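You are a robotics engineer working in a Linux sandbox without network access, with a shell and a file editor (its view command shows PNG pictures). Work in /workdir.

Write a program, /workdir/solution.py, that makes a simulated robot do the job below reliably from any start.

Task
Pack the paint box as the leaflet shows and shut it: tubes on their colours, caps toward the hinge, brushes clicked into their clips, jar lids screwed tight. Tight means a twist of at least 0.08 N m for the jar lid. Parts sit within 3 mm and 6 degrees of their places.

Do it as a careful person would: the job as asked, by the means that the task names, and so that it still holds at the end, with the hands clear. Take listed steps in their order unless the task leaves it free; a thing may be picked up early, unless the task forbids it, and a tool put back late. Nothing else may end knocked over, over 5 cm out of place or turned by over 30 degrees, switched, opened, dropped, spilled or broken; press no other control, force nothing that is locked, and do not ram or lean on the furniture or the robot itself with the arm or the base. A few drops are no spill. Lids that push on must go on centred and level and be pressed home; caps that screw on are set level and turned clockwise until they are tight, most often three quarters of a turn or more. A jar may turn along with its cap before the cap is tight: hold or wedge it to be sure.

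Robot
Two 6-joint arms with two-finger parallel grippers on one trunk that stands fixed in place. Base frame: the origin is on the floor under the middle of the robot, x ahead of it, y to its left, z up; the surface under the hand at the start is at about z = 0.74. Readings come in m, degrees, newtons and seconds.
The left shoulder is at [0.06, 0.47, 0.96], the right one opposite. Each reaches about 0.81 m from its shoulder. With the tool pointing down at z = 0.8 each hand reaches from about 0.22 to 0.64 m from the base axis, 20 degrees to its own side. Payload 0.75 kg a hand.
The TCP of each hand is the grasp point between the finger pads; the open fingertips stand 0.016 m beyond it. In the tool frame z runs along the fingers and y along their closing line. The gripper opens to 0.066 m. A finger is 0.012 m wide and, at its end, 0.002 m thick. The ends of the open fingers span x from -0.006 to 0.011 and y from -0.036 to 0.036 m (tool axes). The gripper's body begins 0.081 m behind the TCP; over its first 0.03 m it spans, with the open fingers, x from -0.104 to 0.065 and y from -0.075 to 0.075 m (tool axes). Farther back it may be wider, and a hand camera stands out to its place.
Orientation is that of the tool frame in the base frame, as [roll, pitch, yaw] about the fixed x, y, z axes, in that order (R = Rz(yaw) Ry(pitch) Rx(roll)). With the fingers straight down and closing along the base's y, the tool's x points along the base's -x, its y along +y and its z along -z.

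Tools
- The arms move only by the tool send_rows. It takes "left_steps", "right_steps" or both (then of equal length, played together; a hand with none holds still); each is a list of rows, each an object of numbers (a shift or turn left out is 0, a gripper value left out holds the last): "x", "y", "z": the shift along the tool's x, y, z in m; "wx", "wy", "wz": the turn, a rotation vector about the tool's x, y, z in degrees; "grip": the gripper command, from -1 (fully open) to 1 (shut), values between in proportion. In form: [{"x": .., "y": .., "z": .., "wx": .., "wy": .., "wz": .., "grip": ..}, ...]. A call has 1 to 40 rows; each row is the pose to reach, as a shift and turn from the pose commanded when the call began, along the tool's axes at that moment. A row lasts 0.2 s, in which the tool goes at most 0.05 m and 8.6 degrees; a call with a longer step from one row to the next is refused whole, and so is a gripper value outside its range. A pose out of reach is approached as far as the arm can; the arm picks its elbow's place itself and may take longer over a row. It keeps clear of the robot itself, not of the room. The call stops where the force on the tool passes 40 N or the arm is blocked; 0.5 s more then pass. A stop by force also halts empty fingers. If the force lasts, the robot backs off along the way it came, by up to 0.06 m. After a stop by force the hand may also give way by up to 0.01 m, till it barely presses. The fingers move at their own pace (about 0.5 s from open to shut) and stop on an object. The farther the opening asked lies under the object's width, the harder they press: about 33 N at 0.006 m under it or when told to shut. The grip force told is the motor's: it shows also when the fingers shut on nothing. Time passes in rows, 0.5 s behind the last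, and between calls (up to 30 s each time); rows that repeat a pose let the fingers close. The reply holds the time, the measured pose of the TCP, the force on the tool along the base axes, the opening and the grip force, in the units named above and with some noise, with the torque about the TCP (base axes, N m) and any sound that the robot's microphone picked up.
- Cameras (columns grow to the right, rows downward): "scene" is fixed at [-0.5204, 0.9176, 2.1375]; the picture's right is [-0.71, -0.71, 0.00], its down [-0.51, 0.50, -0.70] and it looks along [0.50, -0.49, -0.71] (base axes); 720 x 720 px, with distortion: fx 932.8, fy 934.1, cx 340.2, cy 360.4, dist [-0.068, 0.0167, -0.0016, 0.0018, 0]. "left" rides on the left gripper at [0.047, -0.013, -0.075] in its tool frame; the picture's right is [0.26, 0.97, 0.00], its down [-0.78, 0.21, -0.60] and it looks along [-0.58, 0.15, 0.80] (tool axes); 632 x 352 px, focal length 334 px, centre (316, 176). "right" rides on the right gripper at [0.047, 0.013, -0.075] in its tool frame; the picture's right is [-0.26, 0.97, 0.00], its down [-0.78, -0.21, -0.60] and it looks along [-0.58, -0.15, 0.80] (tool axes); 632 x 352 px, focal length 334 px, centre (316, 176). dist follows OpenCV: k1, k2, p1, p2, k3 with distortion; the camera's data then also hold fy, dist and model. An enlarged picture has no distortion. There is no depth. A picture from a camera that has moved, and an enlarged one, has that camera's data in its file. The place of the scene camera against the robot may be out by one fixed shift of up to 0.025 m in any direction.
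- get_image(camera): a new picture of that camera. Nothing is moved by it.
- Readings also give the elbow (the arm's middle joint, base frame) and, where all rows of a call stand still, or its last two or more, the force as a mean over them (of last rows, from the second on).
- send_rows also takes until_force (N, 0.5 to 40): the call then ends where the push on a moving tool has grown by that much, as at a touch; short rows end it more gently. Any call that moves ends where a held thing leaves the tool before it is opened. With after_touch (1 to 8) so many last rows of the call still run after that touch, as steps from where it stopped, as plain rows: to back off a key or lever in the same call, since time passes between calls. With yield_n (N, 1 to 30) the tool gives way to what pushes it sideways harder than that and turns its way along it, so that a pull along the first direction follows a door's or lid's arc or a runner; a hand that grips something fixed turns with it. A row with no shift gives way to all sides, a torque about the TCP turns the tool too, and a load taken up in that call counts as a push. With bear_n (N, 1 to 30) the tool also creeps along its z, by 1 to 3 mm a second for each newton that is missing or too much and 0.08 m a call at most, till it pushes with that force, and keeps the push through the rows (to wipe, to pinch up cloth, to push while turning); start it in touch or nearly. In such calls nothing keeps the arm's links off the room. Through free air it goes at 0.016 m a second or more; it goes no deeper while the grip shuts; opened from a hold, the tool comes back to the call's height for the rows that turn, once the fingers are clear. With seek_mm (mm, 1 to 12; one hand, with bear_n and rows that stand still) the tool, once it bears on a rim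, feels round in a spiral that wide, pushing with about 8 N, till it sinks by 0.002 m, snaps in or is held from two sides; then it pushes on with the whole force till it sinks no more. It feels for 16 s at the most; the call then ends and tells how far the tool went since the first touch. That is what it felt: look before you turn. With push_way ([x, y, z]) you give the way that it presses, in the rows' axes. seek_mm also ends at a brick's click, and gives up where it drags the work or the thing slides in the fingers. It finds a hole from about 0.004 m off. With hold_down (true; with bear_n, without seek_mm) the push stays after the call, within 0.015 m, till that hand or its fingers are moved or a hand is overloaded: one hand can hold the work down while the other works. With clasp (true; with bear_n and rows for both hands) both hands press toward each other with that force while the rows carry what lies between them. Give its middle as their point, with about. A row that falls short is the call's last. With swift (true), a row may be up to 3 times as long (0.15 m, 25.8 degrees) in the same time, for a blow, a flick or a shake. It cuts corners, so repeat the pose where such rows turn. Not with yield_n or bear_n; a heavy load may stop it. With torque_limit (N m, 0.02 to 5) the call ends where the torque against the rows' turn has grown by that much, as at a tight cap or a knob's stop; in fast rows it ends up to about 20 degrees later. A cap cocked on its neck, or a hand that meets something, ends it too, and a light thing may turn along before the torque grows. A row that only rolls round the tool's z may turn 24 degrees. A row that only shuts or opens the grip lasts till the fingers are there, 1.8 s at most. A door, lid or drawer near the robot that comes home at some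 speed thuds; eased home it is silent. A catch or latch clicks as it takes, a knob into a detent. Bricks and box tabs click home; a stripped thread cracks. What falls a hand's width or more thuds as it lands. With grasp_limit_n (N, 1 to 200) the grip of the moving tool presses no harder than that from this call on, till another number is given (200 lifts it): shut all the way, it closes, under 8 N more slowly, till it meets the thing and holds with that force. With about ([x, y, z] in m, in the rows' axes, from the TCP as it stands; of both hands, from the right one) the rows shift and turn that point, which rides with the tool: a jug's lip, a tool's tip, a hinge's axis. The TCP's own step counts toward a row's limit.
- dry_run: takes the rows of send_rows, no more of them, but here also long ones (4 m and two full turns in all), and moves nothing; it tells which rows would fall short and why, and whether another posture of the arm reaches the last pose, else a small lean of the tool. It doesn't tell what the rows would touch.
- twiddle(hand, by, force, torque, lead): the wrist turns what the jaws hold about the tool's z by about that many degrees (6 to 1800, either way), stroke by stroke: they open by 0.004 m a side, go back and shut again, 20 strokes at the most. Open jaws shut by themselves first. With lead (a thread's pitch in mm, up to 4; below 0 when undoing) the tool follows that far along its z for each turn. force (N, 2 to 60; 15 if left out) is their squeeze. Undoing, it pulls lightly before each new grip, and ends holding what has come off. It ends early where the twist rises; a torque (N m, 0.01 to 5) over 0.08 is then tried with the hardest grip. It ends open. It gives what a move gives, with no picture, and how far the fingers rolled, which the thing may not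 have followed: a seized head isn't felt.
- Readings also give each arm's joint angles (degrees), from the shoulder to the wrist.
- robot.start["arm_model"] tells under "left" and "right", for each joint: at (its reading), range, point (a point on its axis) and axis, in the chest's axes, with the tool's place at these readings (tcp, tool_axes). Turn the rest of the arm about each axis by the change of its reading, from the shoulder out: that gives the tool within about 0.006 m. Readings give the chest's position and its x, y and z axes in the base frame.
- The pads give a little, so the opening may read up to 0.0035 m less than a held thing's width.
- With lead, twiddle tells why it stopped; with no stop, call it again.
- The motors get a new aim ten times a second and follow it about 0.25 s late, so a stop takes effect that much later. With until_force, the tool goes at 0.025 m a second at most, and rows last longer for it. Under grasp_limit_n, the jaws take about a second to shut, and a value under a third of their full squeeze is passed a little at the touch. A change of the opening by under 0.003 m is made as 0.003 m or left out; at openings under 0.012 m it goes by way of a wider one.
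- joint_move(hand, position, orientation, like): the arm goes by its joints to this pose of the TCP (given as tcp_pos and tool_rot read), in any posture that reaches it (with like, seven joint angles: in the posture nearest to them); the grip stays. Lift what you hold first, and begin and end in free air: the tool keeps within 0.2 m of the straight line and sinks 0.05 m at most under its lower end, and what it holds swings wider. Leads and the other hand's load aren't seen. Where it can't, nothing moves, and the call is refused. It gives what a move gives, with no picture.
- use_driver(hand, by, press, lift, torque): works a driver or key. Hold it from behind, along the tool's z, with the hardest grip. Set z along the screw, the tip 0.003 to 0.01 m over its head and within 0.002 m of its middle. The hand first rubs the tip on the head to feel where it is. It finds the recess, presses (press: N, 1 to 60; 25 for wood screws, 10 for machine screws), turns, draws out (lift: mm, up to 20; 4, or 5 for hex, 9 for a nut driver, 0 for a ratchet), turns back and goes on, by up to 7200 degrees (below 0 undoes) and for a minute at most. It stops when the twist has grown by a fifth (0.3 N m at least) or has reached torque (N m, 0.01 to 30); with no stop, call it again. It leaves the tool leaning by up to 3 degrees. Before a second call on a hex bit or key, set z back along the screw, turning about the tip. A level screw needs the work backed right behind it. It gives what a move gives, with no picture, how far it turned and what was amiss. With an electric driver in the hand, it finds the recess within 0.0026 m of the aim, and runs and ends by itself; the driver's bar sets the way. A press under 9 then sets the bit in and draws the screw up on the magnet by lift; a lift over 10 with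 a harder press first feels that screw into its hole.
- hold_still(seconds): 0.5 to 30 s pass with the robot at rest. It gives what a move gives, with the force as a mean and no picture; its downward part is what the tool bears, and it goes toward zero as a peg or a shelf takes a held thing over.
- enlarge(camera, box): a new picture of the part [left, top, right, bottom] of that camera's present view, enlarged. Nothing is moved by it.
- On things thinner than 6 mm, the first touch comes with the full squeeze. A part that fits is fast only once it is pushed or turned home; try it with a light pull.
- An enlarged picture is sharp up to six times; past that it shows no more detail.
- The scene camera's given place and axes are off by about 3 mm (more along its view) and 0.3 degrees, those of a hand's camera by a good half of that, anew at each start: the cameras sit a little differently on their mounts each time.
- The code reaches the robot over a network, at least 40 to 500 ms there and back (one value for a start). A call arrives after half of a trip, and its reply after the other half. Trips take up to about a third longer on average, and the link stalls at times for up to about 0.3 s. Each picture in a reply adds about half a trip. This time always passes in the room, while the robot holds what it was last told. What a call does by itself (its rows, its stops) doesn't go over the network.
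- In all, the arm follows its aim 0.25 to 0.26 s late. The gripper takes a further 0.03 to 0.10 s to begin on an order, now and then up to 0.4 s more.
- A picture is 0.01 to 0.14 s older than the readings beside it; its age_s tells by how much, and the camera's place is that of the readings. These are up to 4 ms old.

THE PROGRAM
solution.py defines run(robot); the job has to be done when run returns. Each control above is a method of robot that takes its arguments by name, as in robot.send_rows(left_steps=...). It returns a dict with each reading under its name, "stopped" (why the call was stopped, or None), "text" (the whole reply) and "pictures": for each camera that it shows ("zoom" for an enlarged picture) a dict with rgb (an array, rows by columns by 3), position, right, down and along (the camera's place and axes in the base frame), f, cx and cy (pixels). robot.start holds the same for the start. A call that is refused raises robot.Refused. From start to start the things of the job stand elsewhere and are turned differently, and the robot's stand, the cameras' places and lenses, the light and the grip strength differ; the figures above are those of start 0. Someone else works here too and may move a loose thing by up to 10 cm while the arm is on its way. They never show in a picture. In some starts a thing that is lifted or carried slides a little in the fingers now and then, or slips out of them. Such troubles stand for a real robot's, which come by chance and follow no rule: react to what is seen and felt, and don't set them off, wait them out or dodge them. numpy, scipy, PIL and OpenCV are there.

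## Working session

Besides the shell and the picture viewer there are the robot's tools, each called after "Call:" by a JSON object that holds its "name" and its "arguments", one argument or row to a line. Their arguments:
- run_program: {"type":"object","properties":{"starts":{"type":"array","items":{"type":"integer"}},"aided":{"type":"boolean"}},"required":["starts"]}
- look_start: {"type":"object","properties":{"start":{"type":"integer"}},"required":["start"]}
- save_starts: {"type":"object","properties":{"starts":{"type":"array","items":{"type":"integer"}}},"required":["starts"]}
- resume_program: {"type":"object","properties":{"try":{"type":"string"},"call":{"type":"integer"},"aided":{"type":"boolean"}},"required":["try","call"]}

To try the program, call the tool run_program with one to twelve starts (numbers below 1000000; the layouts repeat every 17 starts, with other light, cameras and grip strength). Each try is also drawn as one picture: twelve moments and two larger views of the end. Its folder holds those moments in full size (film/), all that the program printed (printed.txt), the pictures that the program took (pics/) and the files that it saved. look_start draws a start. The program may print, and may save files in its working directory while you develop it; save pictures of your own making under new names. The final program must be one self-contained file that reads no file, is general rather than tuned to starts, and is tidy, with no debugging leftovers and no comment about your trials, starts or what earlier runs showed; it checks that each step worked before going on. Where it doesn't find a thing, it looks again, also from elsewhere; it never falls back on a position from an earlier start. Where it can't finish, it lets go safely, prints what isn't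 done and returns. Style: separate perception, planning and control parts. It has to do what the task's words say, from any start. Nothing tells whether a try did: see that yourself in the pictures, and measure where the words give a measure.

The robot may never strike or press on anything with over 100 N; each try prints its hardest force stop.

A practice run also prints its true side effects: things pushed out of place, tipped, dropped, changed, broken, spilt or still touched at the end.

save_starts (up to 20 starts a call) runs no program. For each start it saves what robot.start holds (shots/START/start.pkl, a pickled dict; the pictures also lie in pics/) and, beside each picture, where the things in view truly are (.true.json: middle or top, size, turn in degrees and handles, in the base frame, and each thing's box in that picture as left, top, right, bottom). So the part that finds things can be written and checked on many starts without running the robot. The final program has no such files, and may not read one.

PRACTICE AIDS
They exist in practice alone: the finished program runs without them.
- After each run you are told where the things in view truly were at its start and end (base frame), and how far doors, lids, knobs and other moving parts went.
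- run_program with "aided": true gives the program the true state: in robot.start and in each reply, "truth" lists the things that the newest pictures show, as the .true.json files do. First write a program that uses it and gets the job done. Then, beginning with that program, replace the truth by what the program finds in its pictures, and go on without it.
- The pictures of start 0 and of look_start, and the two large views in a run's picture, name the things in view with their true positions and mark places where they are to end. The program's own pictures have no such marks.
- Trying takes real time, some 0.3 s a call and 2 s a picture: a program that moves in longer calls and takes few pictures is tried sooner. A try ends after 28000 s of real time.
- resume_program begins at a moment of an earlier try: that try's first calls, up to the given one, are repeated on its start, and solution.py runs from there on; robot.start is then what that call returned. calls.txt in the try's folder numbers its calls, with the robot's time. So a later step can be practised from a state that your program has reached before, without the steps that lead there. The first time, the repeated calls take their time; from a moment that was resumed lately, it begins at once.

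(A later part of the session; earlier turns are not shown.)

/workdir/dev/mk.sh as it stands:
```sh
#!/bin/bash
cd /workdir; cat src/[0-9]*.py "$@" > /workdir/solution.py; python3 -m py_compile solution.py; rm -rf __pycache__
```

```bash
cd /workdir && dev/mk.sh dev/dbg.py dev/r0.py && wc -l solution.py && cat dev/dbg.py dev/r0.py && cat dev/res.py && ls runs | tail -15
```

```text
3117 solution.py

import pickle,time,base64,zlib,traceback,sys
np.set_printoptions(precision=1,suppress=True,linewidth=190)
class D: n=0; truth=[]; pic=0; t0=time.time(); snaps=[]; verbose=1; log=open('log.txt','w'); marks={}; resume=None; depth=0
def say(*a): print(f'[{D.n}]',*a,file=D.log,flush=True)
_print=print
class Cap(BaseException): pass
D.troubles=0; D.cap=7; D.tmax=1900
def print(*a,**k):
    anew=str(a[0]).startswith('Trying anew')
    if not anew: _print(*a,**k)
    if 'file' not in k: say('PRINT',*a)
    D.troubles+=anew
    if anew and D.troubles>D.cap: raise Cap
def wstate(W):
    w=W.world
    return dict(cal=(w.calibration.state.copy(),w.calibration.spread.astype('f8'),dict(w.calibration.mount)),things=[(t.pose,t.doubt,t.in_box,t.packed,t.seat,t.last,t.tight,t.strokes,t.tries) for t in [w.box,w.rest]+w.parts],cover=w.cover,clear=np.packbits(w.clear),edge=w.edge,shift=W.eyes.scene_shift,held={a.side:(None if a.load is None else w.parts.index(a.load),a.held,a.width) for a in W.arms.values()})
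def mark(name):
    W=D.w; s=wstate(W); s.update(sight=W.world.sightings.copy(),unseen=W.world.unseen.astype('f2'),arms={a.side:(a.aim,copy.deepcopy(vars(a.lag))) for a in W.arms.values()},readings={a:b for a,b in W.link.readings.items() if a not in('pictures','truth','arm_model')},scene={k:v for k,v in W.link.start['pictures']['scene'].items() if k!='rgb'},masks={k:(np.packbits(v.free),v.focal,v.centre) for k,v in W.eyes.masks.items()},n=D.n)
    if W.link.readings['time']-D.tstart>D.tmax: raise Cap
    s['eyes']=(W.eyes.sighting,W.eyes.hands_saw_box); D.marks[D.n]=s; say('=====',name,'t=%.0f real=%.0f'%(W.link.readings['time'],time.time()-D.t0))
def restore(W):
    s=pickle.loads(zlib.decompress(base64.b64decode(D.resume))); w=W.world; c=w.calibration; c.state,c.spread,c.mount=s['cal']; D.n=s['n']
    for t,x in zip([w.box,w.rest]+w.parts,s['things']): t.pose,t.doubt,t.in_box,t.packed,_,t.last,t.tight,t.strokes,t.tries=(x+(False,False,0))[:9]
    w.cover=s['cover']; w.edge=s['edge']; w.sightings=s['sight']; w.unseen=s['unseen'].astype(float); w.mark_clear(np.unpackbits(s['clear'])[:w.clear.size].reshape(w.clear.shape)>0); W.eyes.scene_shift=s['shift']; W.eyes.sighting,W.eyes.hands_saw_box=s.get('eyes',(None,True))
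    W.link.readings=s['readings']; W.link.start={'pictures':{'scene':dict(s['scene'],rgb=np.zeros((720,720,3),'u1'))}}
    for k,a in W.arms.items():
        a.aim=s['arms'][k][0]; vars(a.lag).update(s['arms'][k][1]); i,a.held,a.width=s['held'][k]; a.load=None if i is None else w.parts[i]
        fr,f,ce=s['masks'][k]; v=View(dict(rgb=np.zeros((352,632,3)),f=f,cx=ce[0]+.5,cy=ce[1]+.5),c.mount[k]); v.free=np.unpackbits(fr).reshape(352,632); W.eyes.masks[k]=v
_call=Link.call
def _dcall(s,name,**k):
    D.n+=1; r=_call(s,name,**k)
    if r.get('pictures'):
        D.pic+=1; D.truth=r.get('truth') or []
        if hasattr(D,'w'):
            p=list(r['pictures'].values())[0]
            D.snaps.append(dict(wstate(D.w),n=D.n,cam=k['camera'],pos=list(p['position']),readings={a:b for a,b in s.readings.items() if a not in('pictures','truth','arm_model')},truth=D.truth))
    else:
        notes=[l[:200] for l in r['text'].split('\n') if not l.startswith(('left_','right_','chest','time',"left j","right j","stops so"))]
        if notes and (name!='dry_run' or 'short' in r['text']): say("   !",name,notes)
    return r
Link.call=_dcall
def tentry(thing,frame):
    nm={'tube':thing.colour+' paint tube','brush':thing.colour+' paint brush','jar':'wax jar','tin':'tack tin','lid':'jar lid','box':'paint box','rest':'-'}[thing.kind]
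    ts=[t for t in D.truth if t['name']==nm]
    return min(ts,key=lambda t:norm(np.array(t['centre'])*1e3-frame[:3,3])) if ts else None
def tru(thing,frame):
    t=tentry(thing,frame)
    if t is None: return None
    T=level_pose(*np.array(t['centre'])*1e3,t['yaw'])
    return T@pose((0,10.7,-18)) if thing.kind=='box' else T
def err(thing,frame):
    T=None if frame is None else tru(thing,frame)
    return '' if T is None else np.r_[frame[:3,3]-T[:3,3],wrap(yaw_of(frame)-yaw_of(T),thing.period)]
def off_seat(thing,box,frame):
    o=inverse(box@thing.seat)@frame; return np.r_[o[:3,3],wrap(yaw_of(o),thing.period)]
def true_off(thing):
    w=D.w.world; B,T=tru(w.box,w.box.pose),tru(thing,thing.pose)
    return '' if B is None or T is None else f"{off_seat(thing,B,T)} tilt {tentry(thing,thing.pose).get('tilt')}"
def wrap_(cls,name,after=None,before=None):
    f=getattr(cls,name)
    def g(s,*a,**k):
        if before: before(s,*a,**k)
        r=f(s,*a,**k)
        if after: after(r,s,*a,**k)
        return r
    setattr(cls,name,g)
_fe=fit_edges
def fit_edges(view,shape,guess,*a,**k):
    f=_fe(view,shape,guess,*a,**k); D.fit=f
    if shape in(BOX,OPEN_BOX,SHUT_BOX): say(f'     boxfit {view.side} {f.support:.2f} {f.count}',six_of(inverse(guess)@f.pose),'err',err(D.w.world.box,f.pose))
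    return f
def _conf(r,s,view,thing,guess,*a,**k):
    r=r[1] if r[0]>=FAIR else None
    f=Fit(guess,D.fit.support,D.fit.count) if r is None else _fe(view,thing.shape,r,spread_of([.01]*6),s.world.bodies(thing)); sc,sh=colour_scores(view,thing,f.pose,np.zeros((1,3)),s.world.bodies(thing))
    if D.verbose>1 or norm(view.eye-guess[:3,3])<230: say(f'     {"ok " if r is not None else "NO "}{thing} sup {f.support:.2f} n {f.count} col {sc[0]:.2f} sh {sh[0]:.2f}',f.pose[:3,3],'err',err(thing,f.pose),*((round(roll_of(f.pose)),label_roll(view,f.pose)) if thing.kind=='tube' else ()))
def _lg(r,s,arm):
    if r.kind=='tube' and D.truth: s.link.picture(arm.side); say('  released',true_off(r))
wrap_(Handler,'let_go',_lg)
wrap_(Eyes,'confirm',_conf)
wrap_(Eyes,'see_held',lambda r,s,view,thing,held:say(f'     held {D.fit.support:.2f} {D.fit.count}',None if r is None else six_of(r@inverse(held)),'est',off_seat(thing,view.box if view.box is not None else s.world.box.pose,view.tool@(held if r is None else r)),'true',true_off(thing)))
wrap_(Arm,'settle',lambda r,s,tool,**k:say('     settled',apply(s.tool,PAD)-apply(tool,PAD),'%.1f'%gap(s.tool,tool)[1]))
wrap_(Arm,'grip',lambda r,s,o,f=None:say('     grip %.1f -> %.1f'%(o,s.opening)))
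wrap_(Handler,'take',before=lambda s,way:say('  take',way.thing,way.side,way.thing.pose[:3,3],'tilt %.0f'%angle_between(way.grasp.tool[:3,2],-Z),joints_at(way.side,way.thing.pose@way.grasp.tool).round()))
wrap_(Handler,'drag',before=lambda s,way:say('  drag',way.side,apply(way.grasp.tool,PAD),len(way.goal),way.goal[-1][:2,3],round(yaw_of(way.goal[-1]))),after=lambda r,s,way:say('  dragged',s.world.box.pose[:2,3],round(yaw_of(s.world.box.pose))))
wrap_(Handler,'recover',before=lambda s:say('  recover',traceback.format_exc(limit=-4).replace('\n',' ')[-400:]))
wrap_(Packer,'lower',lambda r,s,arm,tool:say('  lowered',r,apply(arm.tool,PAD)-apply(tool,PAD)))
wrap_(Packer,'pack',before=lambda s,t,c:mark(f'pack {t} {c}'),after=lambda r,s,t,c:say('  packed',t,r,'' if t.in_box is None else (off_seat(t,np.eye(4),t.in_box),round(roll_of(t.in_box))),'true',true_off(t)))
wrap_(Packer,'press_on',lambda r,s,arm,tool,**k:say('  lowered',r,np.array(k['heights']),apply(arm.tool,PAD)-apply(tool,PAD)))
wrap_(Packer,'click_in',lambda r,s,b,c:say('  click_in',c()))
wrap_(Arm,'press',lambda r,s,*a:say('  pressed',apply(inverse(D.w.world.box.pose)@s.tool,PAD)))
wrap_(Packer,'poise',lambda r,s,*a:say('  poised',r[0].side,a[0],'tilt %.0f'%angle_between(r[1][:3,2],-Z),r[0].joints.round()))
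wrap_(Packer,'flatten',before=lambda s,t:say('  righting',t),after=lambda r,s,t:say('  righted',true_off(t)))
wrap_(Eyes,'seek_in_box',lambda r,s,v,t,l:say('  seek_in_box',t,r,err(t,t.pose)))
wrap_(Eyes,'find_box',lambda r,s,*a:r and say('  box moved',s.world.box.pose[:2,3]))
wrap_(Handler,'set_aside',before=lambda s,t,*a:say('  aside',t))
wrap_(Packer,'screw',before=lambda s,t,c:mark(f'screw {c}'),after=lambda r,s,t,c:say('  screwed',r,true_off(t)))
wrap_(Packer,'inspect',before=lambda s,c:mark('inspect'),after=lambda r,s,c:say('  inspected',*[f"\n      {t} {t.packed} {'' if t.in_box is None else off_seat(t,np.eye(4),t.in_box)} true {true_off(t) if t.pose is not None else ''}" for t in s.world.parts]))
wrap_(Packer,'shut',before=lambda s,c:mark(f'shut {c}'),after=lambda r,s,c:say('  shut',r))
wrap_(Packer,'ease_down',before=lambda s,*a:say('  ease',a))
wrap_(Eyes,'see_cover',lambda r,s,v:say('  cover',r,s.world.cover))
wrap_(Eyes,'is_down',lambda r,s,v,l:say('  is_down',r,'%.2f'%D.fit.support,apply(inverse(v.box),D.fit.pose[:3,3]),true_off(l)))
wrap_(Arm,'spin',lambda r,s,a,**k:say('     spin %.0f'%a,r,'at %.0f'%s.joints[5],apply(s.tool,PAD*Z),'open %.1f'%s.opening,s.link.readings[s.side+'_wrist_torque']))
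wrap_(Arm,'twist',lambda r,s,*a:say('  twist',r,'spin %.0f'%s.joints[5],'tips',apply(s.tool,PAD)))
wrap_(Worker,'get_ready',lambda r,s:mark('ready'))
wrap_(Worker,'survey',lambda r,s,*a:say('  surveyed edge',s.world.edge,'box',s.world.box.pose[:2,3],*[f'{t}:{t.doubt:.0f}' for t in s.world.parts],s.world.rest.pose is not None))
_wi=Worker.__init__
def _dwi(s,robot):
    if D.resume and 'left_tcp_pos' not in robot.start: robot.start.update(pickle.loads(zlib.decompress(base64.b64decode(D.resume)))['readings'])
    _wi(s,robot); D.w=s; D.tstart=robot.start['time']
    if D.resume: restore(s)
Worker.__init__=_dwi
def dsave():
    pickle.dump(D.snaps,open('snaps.pkl','wb')); pickle.dump(D.marks,open('marks.pkl','wb')); print('calls',D.n,'pics',D.pic,'real %.0f cpu %.0f'%(time.time()-D.t0,time.process_time()),'sim',D.w.link.readings['time'])
_rec=Handler.recover
def _drec(s):
    try: return _rec(s)
    except Exception as e: say('PRINT recover failed',repr(e),traceback.format_exc(limit=-3).replace('\n',' ')[-300:]); raise
Handler.recover=_drec
def _ti(s,arm,tool):
    D.tip=tool; say('  tip_in')
wrap_(Packer,'tip_in',lambda r,s,arm,tool:say('  lowered',r,apply(arm.tool,PAD)-apply(tool,PAD)),before=_ti)
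wrap_(Arm,'height_over',lambda r,s,tool:say('     height',apply(s.tool,PAD)-apply(tool,PAD)))
wrap_(Eyes,'follow_box',lambda r,s,*a:say('  follow_box',r,'err',err(s.world.box,s.world.box.pose)))
wrap_(Eyes,'still_shows',lambda r,s,v,t:say('  still_shows',r,t))
D.tmax=2600
_run=run
def run(robot):
    if D.resume: Packer.begin=lambda s,c:True
    try: _run(robot)
    except Cap: print('CAPPED')
    finally: dsave()
# res.py run call extra.py : builds solution.py that resumes from a mark
import sys,pickle,zlib,base64,glob,subprocess
m=pickle.load(open(glob.glob(f'/workdir/runs/{sys.argv[1]}*')[0]+'/marks.pkl','rb'))[int(sys.argv[2])]
open('/workdir/tmp/state.py','w').write(f"D.resume={base64.b64encode(zlib.compress(pickle.dumps(m)))!r}\n")
subprocess.run(['/workdir/dev/mk.sh','dev/dbg.py','tmp/state.py']+sys.argv[3:])
042_start45
042_start48
042_start50
043_start51
043_start52
043_start53
043_start55
043_start56
043_start58
043_start59
043_start60
043_start63
043_start64
043_start65
043_start66
```

```bash
cd /workdir && wc -l src/*.py && cat src/60_job.py | head -420
```

```text
   187 src/00_geometry.py
   212 src/10_shapes.py
   288 src/20_vision.py
   151 src/25_things.py
   585 src/30_world.py
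   136 src/40_plan.py
   498 src/45_ways.py
   255 src/50_control.py
   673 src/60_job.py
  2985 total

# ======================================================================================
# The job
# ======================================================================================

PARKING = ((30, -22, 112, 0, 90, 0), (45, -22, 112, 0, 90, 0), (15, 15, 68, 0, 97, 0), (0, 15, 68, 0, 97, 0))
TWIST, PATIENCE = 0.15, 7200.0
SKIPS = (0, 0, 1, 0, 2, 4, 0, 7, 1, 12, 3, 20)
NUDGES = ((0, 0),) * 3 + ((1, 0), (-1, 0), (0, 0.9), (0, -0.9), (0, 0), (1.8, 0), (-1.8, 0), (0, 1.6), (0, -1.6))


class Worker:
    """Getting about and looking round."""

    def __init__(self, robot):
        self.link, self.world = Link(robot), World()
        self.calibration = self.world.calibration
        self.eyes = Eyes(self.link, self.world)
        self.arms = {side: Arm(self.link, side, self.calibration) for side in SIDES}
        self.parked = {side: self.choose_parking(side) for side in SIDES}
        self.setbacks = collections.Counter()

    def choose_parking(self, side):
        """The joints at which an arm waits: the first of the choices, unless another hides much less."""
        choices = np.array(PARKING, float) * (OUTWARD[side], 1, 1, 1, 1, 1)
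        hidden = [self.eyes.share_hidden(side, joints) for joints in choices]
        return choices[np.argmin(hidden + np.array([0, 0.05, 0.15, 0.18]))]

    def way_to(self, arm, tool, opening):
        """The read joints that an arm has to go through on a free way to a true pose."""
        side, hand = arm.side, hand_balls(max(arm.opening, opening or 0))
        if arm.load is not None:
            hand = with_load(hand, arm.load, arm.held)
        way = route(side, joints_at(side, arm.tool), joints_at(side, tool), hand, solids_of(self.world, arm.load))
        return [self.calibration.joints(side, tool_at(side, joints)) for joints in way]

    def travel(self, arm, tool, opening=None):
        """Takes an arm by a free way to a true pose, with the other arm out of the way.
        A way that the robot's own body cuts short is taken up once more from where it has ended."""
        other = self.arms[SIDES[arm.side == "left"]]
        if other.joints[0] * OUTWARD[other.side] < -8 and abs(tool[1, 3]) < 400:
            self.park(other)
        for _ in range(2):
            way = self.way_to(arm, tool, opening)
            with contextlib.suppress(OutOfReach):
                arm.follow(way, opening if arm.load is None else None)
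                return
            arm.set_aim()
        raise OutOfReach("the robot's body is in the way")

    def park(self, *arms):
        for arm in arms or self.arms.values():
            if np.abs(arm.joints - self.parked[arm.side]).max() > 6:
                self.travel(arm, tool_at(arm.side, self.parked[arm.side]))

    def find_box(self, side=None):
        """Checks the box's place; if it doesn't show, once more with the arms parked, and then by the hands."""
        for step in (lambda: self.eyes.find_box(side), lambda: self.park() or self.eyes.find_box()):
            with contextlib.suppress(Trouble):
                return step()
        self.calibration.loosen_box(45, 12)
        self.fix_box()

    def look_at(self, points, distance, sides=SIDES, used=None):
        """A view of the points by the hand that sees them best, from elsewhere than the views used so far."""
        used = {side: [] for side in SIDES} if used is None else used
        solids = solids_of(self.world)
        options = [(*viewpoint(side, self.eyes.masks[side], points, distance, self.arms[side].joints, self.world,
                               solids, used[side]), side) for side in sides]
        tool, _, side = max(options, key=lambda option: option[1])
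        if tool is None:
            raise Trouble("no hand can look there")
        used[side].append(joints_at(side, tool))
        with contextlib.suppress(OutOfReach):
            self.travel(self.arms[side], tool, WIDE)
        return self.eyes.hand_view(side)

    def box_points(self):
        return apply(self.world.box.pose, grid((-140, -70, 0, 70, 140), (-100, -50, 0, 50, 100), (20,)))

    def first_sight(self):
        """Finds the box with the fixed camera, or else from high up with those of the hands."""
        with contextlib.suppress(Trouble):
            self.eyes.find_box()
            return
        points, used = apply(TABLE_MIDDLE, grid((-90, 0, 90), (-120, 0, 120), (60,))), {side: [] for side in SIDES}
        for side in SIDES * 3:
            self.eyes.calibrate_mount(side)
            if self.eyes.seek_box(self.look_at(points, 440, [side], used)):
                return
        raise Trouble("the box is not to be seen")

    def get_ready(self):
        """Lifts the hands clear, finds the box, and calibrates each hand on its fingers and on the box."""
        for arm in self.arms.values():
            arm.set_aim()
            raised, parked = arm.joints - (0, 18, 0, 0, 0, 0), self.parked[arm.side]
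            arm.follow([raised, np.r_[raised[0], parked[1:5] - (0, 8, 0, 0), raised[5]], parked], WIDE)
        self.first_sight()
        for side in SIDES:
            used, sights, mounted = {side: []}, 0, self.eyes.calibrate_mount(side)
            for distance in (380, 340, 300, 360, 260, 320, 380):
                view = self.look_at(self.box_points(), distance, [side], used)
                if not mounted:
                    mounted = self.eyes.calibrate_mount(side)
                    continue
                if self.eyes.see_box(view):
                    sights += 1
                    self.eyes.see_bare_table(view)
                if sights == 4:
                    break
            if sights < 2:
                raise Trouble(f"the {side} hand doesn't find the box")
            self.park(self.arms[side])
            self.find_box()

    def survey(self, wanted, views=8):
        """Looks over the table with the fixed camera, then with the hands at what is least seen,
        till the wanted things are found and little is unseen."""
        world, used = self.world, {side: [] for side in SIDES}
        world.unseen = world.on_table(CELLS).astype(float)
        for thing in world.known():
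            world.put(thing, thing.pose, thing.doubt)
        self.park()
        for y in (290, -290):
            self.eyes.take_stock(self.eyes.scene_view((480, y), 330))
        for _ in range(views):
            world.unseen[footprint_distance(BOX, world.box.pose, CELLS) < 0] = 0
            need = ndimage.gaussian_filter(world.unseen, 60 / CELL, mode="constant")
            if need.max() < 0.3 and all(thing.doubt < 15 for thing in wanted):
                return
            side = min(SIDES, key=lambda s: self.arms[s].joints[0] * OUTWARD[s])
            near = need * np.where(CELLS[..., 1] * OUTWARD[side] > 0, 1.6, 1)
            middle = CELLS[np.unravel_index(near.argmax(), need.shape)]
            apart = norm(CELLS - middle)
            cells = CELLS[(apart < 190) & (world.unseen >= 0.25 * world.unseen[apart < 90].max())]
            world.unseen[apart < 90] *= 0.4
            points = at_level(cells[::len(cells) // 60 + 1], TABLE)
            self.eyes.take_stock(self.look_at(points, 380, [SIDES[int(middle[1] < 0)]], used))

    def locate(self, thing):
        """Makes sure of a thing's place: by looks at where it was, then into the box, then all over the table."""
        world, eyes, used = self.world, self.eyes, {side: [] for side in SIDES}
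        looks = ((1, 250), (2.5, 360), (None, 300), (0, 0), (None, 280), (1, 280), (1.5, 320))
        for (spread, distance), least in zip(looks, np.linspace(1.5, FAIR, len(looks))):
            spot = thing.last if thing.pose is None else thing.pose
            if thing.doubt < (15 if thing.in_box is None else 8):
                return
            if spread == 0:
                self.survey([thing])
            elif spot is not None:
                in_box = spread is None and thing.pose is None
                points = self.box_points() if in_box else spot[:3, 3] + (spread or 1) * grid(*[(-50, 0, 50)] * 2, (0,))
                view = self.look_at(points, distance, used=used)
                box_shows = eyes.see_box(view)
                if thing.pose is None or not eyes.see(view, thing):
                    world.put(thing, None)
                    if not eyes.seek(view, thing) and box_shows:
                        eyes.seek_in_box(view, thing, least)
        if thing.pose is None:
            raise Trouble(f"the {thing} is not to be found")

    def look_round(self, thing):
        """Looks at the table near a thing where it isn't known to be bare, and tells whether more of it is now."""
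        world, used, before = self.world, {side: [] for side in SIDES}, self.world.clutter.sum()
        for distance in (380, 300):
            cells = CELLS[world.clutter & (norm(CELLS - thing.pose[:2, 3]) < 230)]
            if len(cells):
                with contextlib.suppress(Trouble):
                    points = at_level(cells[::len(cells) // 60 + 1], TABLE)
                    self.eyes.see_bare_table(self.look_at(points, distance, used=used))
        return world.clutter.sum() < before

    def hover(self, arm, tool, opening=None):
        """Takes an arm to a pose given in the box's frame, and follows if the box is moved meanwhile."""
        for _ in range(3):
            self.travel(arm, self.world.box.pose @ tool, opening)
            before = self.world.box.pose
            if not self.eyes.find_box(arm.side):
                return
            if not is_near(before, self.world.box.pose, 12, 4):
                break
        raise Trouble("the box has been moved")

    def fix_box(self):
        """Takes a good look at the box after it has been moved."""
        used = {side: [] for side in SIDES}
        if not any(self.eyes.see_box(self.look_at(self.box_points(), far, used=used)) for far in (320, 360, 280)):
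            raise Trouble("no hand finds the box")


class Handler(Worker):
    """Taking things, putting them down, and moving the box."""

    def first_within_reach(self, ways, frame, skip):
        """The first of the ways (to goals in that frame), after so many, that the arm can get to."""
        ways = reversed(list(itertools.islice(ways, skip + 1))) if skip else ways
        for way in itertools.islice(ways, 16):
            arm, tool = self.arms[way.side], way.thing.pose @ way.grasp.tool
            ends = (tool, frame @ way.goal @ way.grasp.tool)
            if all(arm.can_reach(end, with_margin=skip % 2 == 0) for end in ends):
                with contextlib.suppress(Trouble):
                    self.way_to(arm, backed(tool, BACK), way.grasp.opening)
                    return way
        return None

    def come_in(self, arm, thing, grasp, frame_of=lambda world, thing: thing.pose):
        """Brings the open fingers round a thing, by two looks."""
        planned = thing.pose
        self.travel(arm, backed(frame_of(self.world, thing) @ grasp.tool, BACK), grasp.opening)
        for back in (28, 0):
            view = self.eyes.hand_view(arm.side)
            if thing.in_box is not None:
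                self.eyes.see_box(view)
            if not (self.eyes.see(view, thing) or back == 0 and self.eyes.still_shows(view, thing)):
                self.world.put(thing, None)
                raise Trouble(f"the {thing} is not where it was")
            if not is_near(planned, thing.pose, 15, 12):
                thing.doubt = max(thing.doubt, 15 * (gap(planned, thing.pose)[0] > 15))
                raise Trouble(f"the {thing} lies otherwise than planned")
            arm.settle(backed(frame_of(self.world, thing) @ grasp.tool, back), within=1.2)

    def take(self, way):
        """Grips a thing and lifts it."""
        arm, thing, grasp, manner = self.arms[way.side], way.thing, way.grasp, MANNERS[way.thing.kind]
        self.come_in(arm, thing, grasp)
        arm.load, arm.held, arm.width, arm.origin = thing, inverse(grasp.tool), grasp.width, thing.pose
        self.world.put_in_hand(thing, thing.pose)
        arm.grip(0, manner.force)
        off = apply(inverse(arm.tool) @ thing.pose, manner.point) - apply(arm.held, manner.point)
        arm.held = shifted(arm.held, off * (1, 0, 1))
        if not arm.holds:
            arm.load = None
            self.world.put(thing, arm.origin, 15)
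            raise Trouble(f"the hand has missed the {thing}")
        arm.move(shifted(arm.tool, Z * LIFT), step=14)
        if not arm.holds:
            raise Trouble(f"the {thing} has left the hand")

    def look_past_load(self, arm, at_box=True):
        """Checks how the thing sits in the fingers, and gives the box's pose as this hand sees it."""
        if not arm.holds:
            raise Trouble(f"the {arm.load} has left the hand")
        self.world.put_in_hand(arm.load, arm.tool @ arm.held)
        view = self.eyes.hand_view(arm.side)
        box = view.box if at_box and self.eyes.see_box(view) else self.world.box.pose
        held = self.eyes.see_held(view, arm.load, arm.held)
        if held is not None:
            arm.held = held
        return box

    def let_go(self, arm):
        """Opens a little and gives the thing that was held."""
        thing, frame = arm.load, arm.tool @ arm.held
        arm.release(MANNERS[thing.kind].parting)
        arm.load = None
        self.world.put(thing, frame, 7)
        return thing

    def draw_back(self, arm, thing):
        """Takes the hand clear and looks where the thing has come to lie."""
        arm.move(backed(arm.tool, 22), step=8)
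        arm.move(backed(arm.tool, BACK - 22), opening=min(WIDE, arm.opening + 24))
        view = self.eyes.hand_view(arm.side)
        if thing.in_box is not None:
            self.eyes.see_box(view)
        if not self.eyes.see(view, thing):
            thing.doubt = 15

    def set_down(self, arm, goal):
        self.travel(arm, shifted(goal @ inverse(arm.held), Z * HOVER))
        self.look_past_load(arm, at_box=False)
        tool = goal @ inverse(arm.held)
        arm.move(shifted(tool, Z * 10))
        arm.move(tool, step=5, free=False)
        self.draw_back(arm, self.let_go(arm))

    def set_aside(self, thing, box_poses, skip=0):
        """Moves a thing to a free spot, and tells whether there was a way to do so."""
        way = self.first_within_reach(ways_aside(self.world, thing, box_poses), np.eye(4), skip)
        if way is None and self.look_round(thing):
            way = self.first_within_reach(ways_aside(self.world, thing, box_poses), np.eye(4), skip)
        if way is not None:
            goal = shifted(way.goal, Z * 4 * is_cocked(thing))
            self.take(way)
            self.set_down(self.arms[way.side], goal)
        return way is not None

    def bring_box(self, skip=0):
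        """Clears the box's way and draws it, hold by hold, to where both hands can work in it. If it covers a part
        there, it is drawn off that part first. A loose part that no hand can take is pushed along by the box."""
        world, covered, back = self.world, None, []
        for _ in range(24):
            if is_handy(world):
                covered, back = covered_part(world), [world.box.pose]
                if covered is None:
                    return
            elif covered and (covered.pose is None or self.set_aside(covered, [world.box.pose] + back, skip)):
                covered, back = None, []
            self.locate_lost()
            way, path, in_way = plan_drag(world, covered, self.setbacks)
            for part in in_way:
                self.locate(part)
                if self.set_aside(part, path + back, skip):
                    break
            else:
                self.setbacks[way.side, way.grasp] += 1
                self.drag(way)
                self.setbacks[way.side, way.grasp] -= 1
                self.fix_box()
                for part in world.known(world.rest):
                    if part.in_box is None and distance_from_box(part, way.goal) < 12:
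                        part.doubt = 30
        raise Trouble("the box doesn't come to hand")

    def locate_lost(self):
        """Looks for the parts that have gone from their known places, so that the box doesn't run over them."""
        for part in self.world.parts:
            if part.pose is None and part.last is not None:
                try:
                    self.locate(part)
                except Trouble:
                    part.last = None

    def drag(self, way):
        """Draws the box along by one hold, lifting a little where a foot is over the table's edge or the tips sink."""
        arm, grasp, world = self.arms[way.side], way.grasp, self.world
        self.travel(arm, backed(world.box.pose @ grasp.tool, BACK), grasp.opening)
        for back in (28, 0):
            if self.eyes.find_box(arm.side):
                return
            self.eyes.see_box(self.eyes.hand_view(arm.side))
            arm.settle(backed(world.box.pose @ grasp.tool, back), within=1.2)
        arm.grip(0, 200)
        if abs(arm.opening - grasp.width) > 5:
            raise Trouble("the hand has missed the box")
        tips = apply(grasp.tool, PAD)
        for goal in way.goal + way.goal[-1:] * 3:
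            slip = inverse(world.box.pose) @ arm.tool @ inverse(grasp.tool)
            spot, twist = apply(slip, tips), yaw_of(slip)
            lift = 9 * (footing(world, world.box.pose) < 0) + np.clip(tips[2] - spot[2], 0, 4)
            tool = goal @ level_pose(*spot[:2], tips[2] + lift, twist) @ pose(-tips) @ grasp.tool
            arrived = goal is way.goal[-1] and is_near(world.box.pose, goal, 6, 2.5)
            if arrived or abs(twist) > 36 or norm(spot - tips) > 18 or joint_room(joints_at(arm.side, tool)) < 0:
                break
            stopped = arm.move(tool, step=14, free=False, expect_stop=True)["stopped"]
            guess = arm.tool @ inverse(tool) @ goal
            self.eyes.find_box(arm.side, levelled(guess, TABLE))
            if stopped:
                break
        slip = inverse(world.box.pose) @ arm.tool @ inverse(grasp.tool)
        tool = world.box.pose @ pose((*(apply(slip, tips) - tips)[:2], 0)) @ grasp.tool
        arm.move(tool, step=10, free=False)
        arm.grip(grasp.opening)
        arm.move(backed(arm.tool, BACK), step=14)
        self.find_box(arm.side)

    def withdraw(self, arm):
        """Takes a hand out from among the things, along its axis or upward, whichever the joints allow."""
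        if arm.load is None:
            arm.grip(min(WIDE, arm.opening + 8))
        tools = [backed(arm.tool, LIFT), shifted(arm.tool, Z * 40)][arm.load is not None:]
        tools = [tool for tool in tools if joint_room(joints_at(arm.side, tool)) > -3]
        if tools:
            arm.move(tools[0], step=10, free=False)
        else:
            arm.follow([np.clip(arm.joints - (0, 6, 0, 0, 0, 0), JOINT_LOW, JOINT_HIGH)], step=15, free=False)

    def recover(self):
        """After trouble: draws the hands back, and puts down what they still hold."""
        for arm in self.arms.values():
            if arm.load is not None and not arm.holds:
                self.world.put_in_hand(arm.load, arm.tool @ arm.held)
                self.world.put(arm.load, None)
                arm.load = None
            if solids_of(self.world, arm.load).clearance(arm_balls(arm.side, arm.joints, hand_balls(arm.opening))) < 25:
                self.withdraw(arm)
            arm.set_aim()
        if self.world.box.pose is not None:
            self.find_box()
        for arm in self.arms.values():
            if arm.load is not None:
                self.set_down(arm, self.place_for_load(arm))

    def leave_load(self, arm):
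        """Lowers the held thing on to whatever lies under it, and lets go."""
        height = apply(arm.tool @ arm.held, arm.load.shape.corners)[:, 2].min() - TABLE
        arm.move(shifted(arm.tool, -Z * height), step=10, free=False, expect_stop=True, until_force=12)
        self.draw_back(arm, self.let_go(arm))

    def place_for_load(self, arm):
        """Where the held thing came from, if that was outside the box and is still free; else a free spot."""
        world, thing = self.world, arm.load
        if footprint_distance(OPEN_BOX, world.box.pose, apply(arm.origin, thing.shape.corners)[:, :2]).min() > 5:
            return arm.origin
        grasp = Grasp(inverse(arm.held), arm.width, arm.width, 0)
        way = next(ways_aside(world, thing, [world.box.pose], [(arm.side, grasp)]), None)
        return free_poses(world, thing, [arm.side], [world.box.pose])[0] if way is None else way.goal


class Packer(Handler):
    """The steps of the leaflet."""

    def attempt(self, step, *arguments, tries=6):
        """Repeats a step, with a recovery after each trouble, till it tells that it has worked."""
        for count in range(tries):
            if self.link.readings["time"] > PATIENCE:
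                break
            try:
                if any(arm.load for arm in self.arms.values()):
                    self.recover()
                if step(*arguments, count):
                    return True
            except Exception as trouble:
                print(f"Trying anew: {trouble}.")
                for _ in range(3):
                        self.recover()
                        break
        return False
```

```bash
cd /workdir && sed -n 420,680p src/60_job.py; python3 dev/res.py 043_start51 205 dev/r0.py
```

```text
        return False

    def pack(self, thing, _):
        """Takes a thing to its seat, by way of a better spot on the table if no grasp suits both ends."""
        skip, thing.tries = SKIPS[thing.tries % len(SKIPS)], thing.tries + 1
        self.bring_box(skip)
        self.locate(thing)
        if thing.kind == "brush" or not in_seat(thing):
            ways = () if is_cocked(thing) else ways_to_seat(self.world, thing)
            way = self.first_within_reach(ways, self.world.box.pose, skip)
            if in_slot(thing) and tilt_of(thing.in_box) < 45 and (way is None or thing.tries % 3):
                self.flatten(thing)
            elif way is None:
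                if not self.set_aside(thing, [self.world.box.pose], skip):
                    raise Trouble(f"there is no way to move the {thing}")
                return False
            else:
                self.take(way)
                self.insert(self.arms[way.side], way.goal)
        if thing.kind != "brush":
            thing.packed = in_seat(thing) or not self.unseated([thing], 2)
        return thing.packed

    def insert(self, arm, seat):
        """Lines the held thing up over its seat by looks, lowers it in, and lets go. A brush has to click.
        Between tries a lid is lifted only so far that its jar, if it comes along, stays in the pocket."""
        thing, manner, clicked = arm.load, MANNERS[arm.load.kind], Listener(self.link, "snap")
        lower = self.tip_in if thing.kind in POCKETED else self.lower
        if thing.kind == "lid":
            lower = functools.partial(self.press_on, heights=[])
        self.hover(arm, shifted(seat @ inverse(arm.held), Z * HOVER))
        for count, nudge in enumerate(NUDGES):
            for height in (manner.entry + 7, manner.entry)[count > 0:]:
                tool = self.look_past_load(arm) @ seat @ inverse(arm.held)
                tool = shifted(tool, tool[:3, :2] @ nudge * (1, 1, 0))
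                arm.settle(shifted(tool, Z * height))
            if lower(arm, tool):
                break
            self.calibration.loosen_box(1, 0.3)
            arm.move(shifted(tool, Z * (manner.entry + 7 * (thing.kind != "lid"))), step=8)
        else:
            raise Trouble(f"the {thing} doesn't go in")
        self.let_go(arm)
        try:
            self.draw_back(arm, thing)
            if thing.kind == "brush" and not clicked() and in_seat(thing):
                self.click_in(thing, clicked)
        finally:
            thing.packed = thing.kind == "brush" and clicked()

    def lower(self, arm, tool):
        """Whether the held tube or brush goes down into its seat."""
        tool = shifted(tool, Z * drop_height(arm.load, tool, arm.width))
        arm.move(tool, step=4, free=False)
        if arm.height_over(tool) > 2.9:
            return False
        if arm.load.kind == "tube":
            arm.settle(tool, within=1.1, tries=2)
        return True

    def tip_in(self, arm, tool):
        """Whether the held tin or jar goes into its pocket, one corner first."""
        above, dipped, led, deeper, righted = plan_tipping(self.world, arm.side, arm.load, arm.held, tool)
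        arm.settle(above, within=1.2)
        arm.settle(dipped, within=1.2, tries=2)
        arm.move(led, step=3, free=False)
        arm.move(deeper, step=3, free=False)
        if arm.height_over(deeper) > 3.3:
            arm.move(above, step=4, free=False)
            return False
        arm.move(righted, tool, step=3, free=False)
        if arm.height_over(tool) > 3.5:
            raise Trouble(f"the {arm.load} has turned in the fingers")
        return True

    def press_on(self, arm, tool, heights):
        """Whether the held lid sinks over its jar's neck under a light push: to the start of the thread, or well
        below where the rim has stopped it before. The more often it has stopped low, the likelier it is on already."""
        arm.move(shifted(tool, -Z * 3), step=4, free=False)
        heights.append(arm.height_over(tool))
        is_on = heights[-1] < max(0.07 * len(heights) - 0.42, min(max(heights), 4) - 2.0)
        if is_on:
            arm.lean(0)
        return is_on

    def poise(self, point, yaws, *skipped):
        """Brings shut fingertips close over a point of the box; gives the arm and the pose in which they touch it."""
        joints = {side: arm.joints for side, arm in self.arms.items()}
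        side, tool = plan_touch(self.world, point, yaws, joints, *skipped)
        arm = self.arms[side]
        if self.world.cover:
            self.hover(arm, backed(tool, 40), 0)
            self.eyes.see_box(self.eyes.hand_view(side))
        else:
            self.travel(arm, self.world.box.pose @ backed(tool, 40), 0)
        tool = self.world.box.pose @ tool
        arm.settle(shifted(tool, Z * 12), within=1.2)
        return arm, tool

    def click_in(self, brush, clicked):
        """Presses a brush that lies in its clips, with the fingertips across it so that they can't slide off."""
        arm, tool = self.poise(brush.seat[:3, 3] + Z * BRUSH_RADIUS[brush.colour], (90, 270), brush)
        arm.move(shifted(tool, -Z * 1.5), step=4, free=False)
        arm.press((6, 12, 18, 24), lambda: clicked() or not is_near(arm.tool, tool, 7, 8))
        arm.move(shifted(arm.tool, Z * 12), step=6, free=False, expect_stop=True)
        self.draw_back(arm, brush)

    def flatten(self, tube):
        """Rights a tube that lies tilted or off the middle in its slot. Its flat end is tipped to the floor, which
        rolls it level and slides it toward its cap, and drawn to where it belongs; then its round end is pressed."""
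        flat_end, round_end = (*apply(tube.in_box, -28 * Y)[:2], FLOOR + 7.5), apply(tube.seat, (0, 27, 9))
        off = (tube.in_box - tube.seat)[:2, 3] + (-resting_roll(tube) / 10, 2.2)
        arm, tool = self.poise(flat_end, (0, 180), tube)
        axes = self.world.box.pose[:3, :3]
        drawn, second = shifted(tool, -axes[:, :2] @ off), shifted(tool, axes @ (round_end - flat_end))
        arm.move(tool, step=2, free=False)
        arm.move(drawn, step=1, free=False)
        arm.move(shifted(drawn, Z * 26), step=4, free=False)
        arm.settle(shifted(second, Z * 14), within=1.2)
        arm.move(second, step=2, free=False)
        self.world.put(tube, self.world.box.pose @ tube.seat, 7)
        self.draw_back(arm, tube)

    def unseated(self, parts, looks):
        """Those of the parts that aren't seen in their seats in so many good looks; their poses are in doubt then."""
        used = {side: [] for side in SIDES}
        for _ in range(looks):
            if parts:
                points = [apply(self.world.box.pose @ part.seat, part.shape.half * grid((-1, 1), (-1, 1), (1,)))
                          for part in parts]
                view = self.look_at(np.concatenate(points), 200 if len(parts) == 1 else 250, used=used)
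                if self.eyes.see_box(view):
                    parts = [part for part in parts if not self.eyes.finds_seated(view, part)]
        for part in parts:
            part.packed, part.tight, part.doubt = False, False, 15
        return parts

    def screw(self, lid, count):
        """Turns a lid on its jar, stroke by stroke, till it is down and takes the twist."""
        if count and self.unseated([lid], 3) and not self.pack(lid, count):
            return False
        for _ in range(6):
            side, grasp = plan_screwing(self.world, lid)
            arm = self.arms[side]
            self.come_in(arm, lid, grasp, over_jar)
            if not in_seat(lid):
                raise Trouble("the lid is cocked")
            force, stride = (9, 80) if lid.strokes < 2 else (13, 26)
            arm.grip(0, force)
            if abs(arm.opening - grasp.width) > 4:
                raise Trouble("the hand has missed the lid")
            first_spin, lid.strokes = arm.joints[5], lid.strokes + 1
            resisted = arm.twist(LAST_SPIN, TWIST, stride)
            sunk = Z * THREAD_PITCH * (first_spin - arm.joints[5]) / 360
            self.world.put(lid, shifted(over_jar(self.world, lid), sunk), 5)
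            arm.release(9)
            arm.move(backed(arm.tool, 45), step=10, free=False)
            arm.set_aim()
            if resisted:
                view = self.eyes.hand_view(side)
                lid.tight = self.eyes.see_box(view) and self.eyes.is_down(view, lid)
                if lid.tight:
                    break
        return lid.tight

    def inspect(self, _):
        """Looks into the box once more; what isn't seen in its seat counts as not packed."""
        world = self.world
        self.find_box()
        open_jars = [jar for jar, lid in zip(world.jars, world.lids) if not lid.packed]
        self.unseated([part for part in world.tubes + [world.tin] + open_jars + world.lids if part.packed], 4)
        return True

    def shut(self, _):
        """Eases the box's lid down by its edge and presses it home."""
        if self.is_open():
            self.bring_box()
            self.fix_box()
            self.ease_down(*plan_shutting(self.world))
            if self.is_open():
                return False
        self.find_box()
        arm, tool = self.poise((0, -88, 61), range(0, 360, 45), *self.world.parts)
        arm.move(tool, step=8, free=False)
        arm.press((8, 16, 25), Listener(self.link, "click"))
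        is_flush = abs(arm.height_over(tool)) < 6
        arm.move(backed(tool, BACK), free=False)
        return not self.is_open() and is_flush

    def is_open(self):
        self.park()
        if not self.eyes.see_cover(self.eyes.scene_view(self.world.box.pose[:3, 3], 300)):
            self.world.cover = COVER_OPEN
            if not self.eyes.see_cover(self.look_at(self.box_points(), 340)):
                raise Trouble("the box's lid is not to be seen")
        return self.world.cover > 0

    def ease_down(self, side, choice):
        arm, tools = self.arms[side], shutting_tools(np.eye(4), *choice)
        self.hover(arm, tools[0], SHUTTING[0][2])
        for tool, (angle, _, opening, _) in zip(tools[1:], SHUTTING[1:]):
            arm.move(self.world.box.pose @ tool, opening=opening, step=14, free=angle == COVER_OPEN)

    def do_job(self):
        """Goes through the leaflet, and gives the list of what is left undone."""
        world = self.world
        if not self.attempt(self.begin, tries=3):
            return ["the box was not found, so nothing is packed"]
        for _ in range(3):
            for group in (world.tubes, world.brushes, [world.tin] + world.jars, world.lids):
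                for part in group * 3:
                    if not part.packed:
                        self.attempt(self.pack, part, tries=4)
                    if part.kind == "lid" and part.packed and not part.tight:
                        self.attempt(self.screw, part, tries=3)
            self.attempt(self.inspect, tries=2)
            undone = [f"the {part} is not in its place" for part in world.parts if not part.packed]
            undone += ["a jar lid is not tight" for lid in world.lids if not lid.tight]
            if not undone:
                return [] if self.attempt(self.shut, tries=4) else ["the box is not shut"]
        return undone + ["the box is not shut"]

    def begin(self, _):
        self.get_ready()
        self.survey(self.world.parts)
        return True

    def stand_down(self):
        """Lets go of what the hands still hold and takes them clear."""
        if any(arm.load for arm in self.arms.values()):
            with contextlib.suppress(Trouble):
                self.recover()
        for arm in self.arms.values():
            with contextlib.suppress(Trouble):
                if arm.load is not None:
                    self.leave_load(arm)
                self.park(arm)


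class Listener:
    """Tells whether a sound has come since it began to listen."""

    def __init__(self, link, word):
        self.sounds, self.first, self.word = link.sounds, len(link.sounds), word

    def __call__(self):
        return any(self.word in sound for sound in self.sounds[self.first:])


def run(robot):
    packer = Packer(robot)
    undone = packer.do_job()
    packer.stand_down()
    print("Not done: " + "; ".join(undone) + "." if undone else "The paint box is packed and shut.")
```

Call:
{"name": "resume_program", "arguments": {
  "try": "043_start51",
  "call": 205,
  "aided": true
}}

```text
start 51: the program crashed; ended at 469 s after 0 calls; force stops 0; side effects: none; picture: runs/044_start51/film.png
truly, at the start (base frame, m): paint box middle [0.456, 0.005, 0.758], turned -85.0 degrees; white paint tube middle [0.344, 0.23, 0.749], turned -82.0 degrees; yellow paint tube middle [0.417, 0.464, 0.749], turned -140.0 degrees; orange paint tube middle [0.328, 0.295, 0.749], turned -104.0 degrees; red paint tube middle [0.486, 0.217, 0.749], turned 64.0 degrees; purple paint tube middle [0.286, 0.435, 0.749], turned -111.0 degrees; blue paint tube middle [0.657, 0.185, 0.749], turned -137.0 degrees; green paint tube middle [0.656, 0.316, 0.749], turned 27.0 degrees; wax jar middle [0.578, -0.452, 0.758], turned 82.0 degrees; wax jar middle [0.283, -0.132, 0.758], turned 108.0 degrees; tack tin middle [0.275, -0.285, 0.759], turned -4.0 degrees; red paint brush middle [0.435, -0.259, 0.756], turned 0.0 degrees; blue paint brush middle [0.435, -0.192, 0.756], turned 0.0 degrees; black paint brush middle [0.435, -0.225, 0.757], turned 0.0 degrees; jar lid middle [0.592, -0.242, 0.745], turned -50.0 degrees; jar lid middle [0.398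, -0.336, 0.745], turned 125.0 degrees
truly, at the end (base frame, m): paint box middle [0.359, 0.005, 0.758], turned -86.0 degrees; white paint tube middle [0.311, 0.126, 0.757], turned -86.0 degrees; yellow paint tube middle [0.314, 0.094, 0.757], turned -87.0 degrees; orange paint tube middle [0.314, 0.06, 0.757], turned -86.0 degrees; red paint tube middle [0.567, 0.265, 0.751], turned 157.0 degrees; purple paint tube middle [0.286, 0.435, 0.749], turned -111.0 degrees; blue paint tube middle [0.657, 0.185, 0.749], turned -137.0 degrees; green paint tube middle [0.656, 0.316, 0.749], turned 27.0 degrees; wax jar middle [0.578, -0.452, 0.758], turned 82.0 degrees; wax jar middle [0.446, -0.42, 0.758], turned 30.0 degrees; tack tin middle [0.275, -0.285, 0.759], turned -4.0 degrees; red paint brush middle [0.435, -0.259, 0.756], turned 0.0 degrees; blue paint brush middle [0.435, -0.192, 0.756], turned 0.0 degrees; black paint brush middle [0.435, -0.225, 0.757], turned 0.0 degrees; jar lid middle [0.592, -0.242, 0.745], turned -50.0 degrees; jar lid middle [0.398, -0.336, 0.745], turned 125.0 degrees
Traceback (most recent call last):
  File "solution.py", line 3116, in run
    try: _run(robot)
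         ~~~~^^^^^^^
  File "solution.py", line 2982, in run
    packer = Packer(robot)
  File "solution.py", line 3095, in _dwi
    _wi(s,robot); D.w=s; D.tstart=robot.start['time']
    ~~~^^^^^^^^^
  File "solution.py", line 2332, in __init__
    self.parked = {side: self.choose_parking(side) for side in SIDES}
                         ~~~~~~~~~~~~~~~~~~~^^^^^^
  File "solution.py", line 2338, in choose_parking
    hidden = [self.eyes.share_hidden(side, joints) for joints in choices]
              ~~~~~~~~~~~~~~~~~~~~~~^^^^^^^^^^^^^^
  File "solution.py", line 1096, in share_hidden
    view = self.overview()
  File "solution.py", line 1091, in overview
    picture = self.link.start["pictures"]["scene"]
              ~~~~~~~~~~~~~~~~~~~~~~~~~~~^^^^^^^^^
KeyError: 'scene'

During handling of the above exception, another exception occurred:

Traceback (most recent call last):
  File "solution.py", line 3118, in run
    finally: dsave()
             ~~~~~^^
  File "solution.py", line 3099, in dsave
    pickle.dump(D.snaps,open('snaps.pkl','wb')); pickle.dump(D.marks,open('marks.pkl','wb')); print('calls',D.n,'pics',D.pic,'real %.0f cpu %.0f'%(time.time()-D.t0,time.process_time()),'sim',D.w.link.readings['time'])
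                                                                                                                                                                                               ^^^
AttributeError: type object 'D' has no attribute 'w'
```

```bash
cd /workdir; ls runs | tail -2; r=$(ls runs | tail -1); grep -v "boxfit\|settled" runs/$r/log.txt | head -120 | cut -c1-190
```

```text
043_start66
044_start51
```

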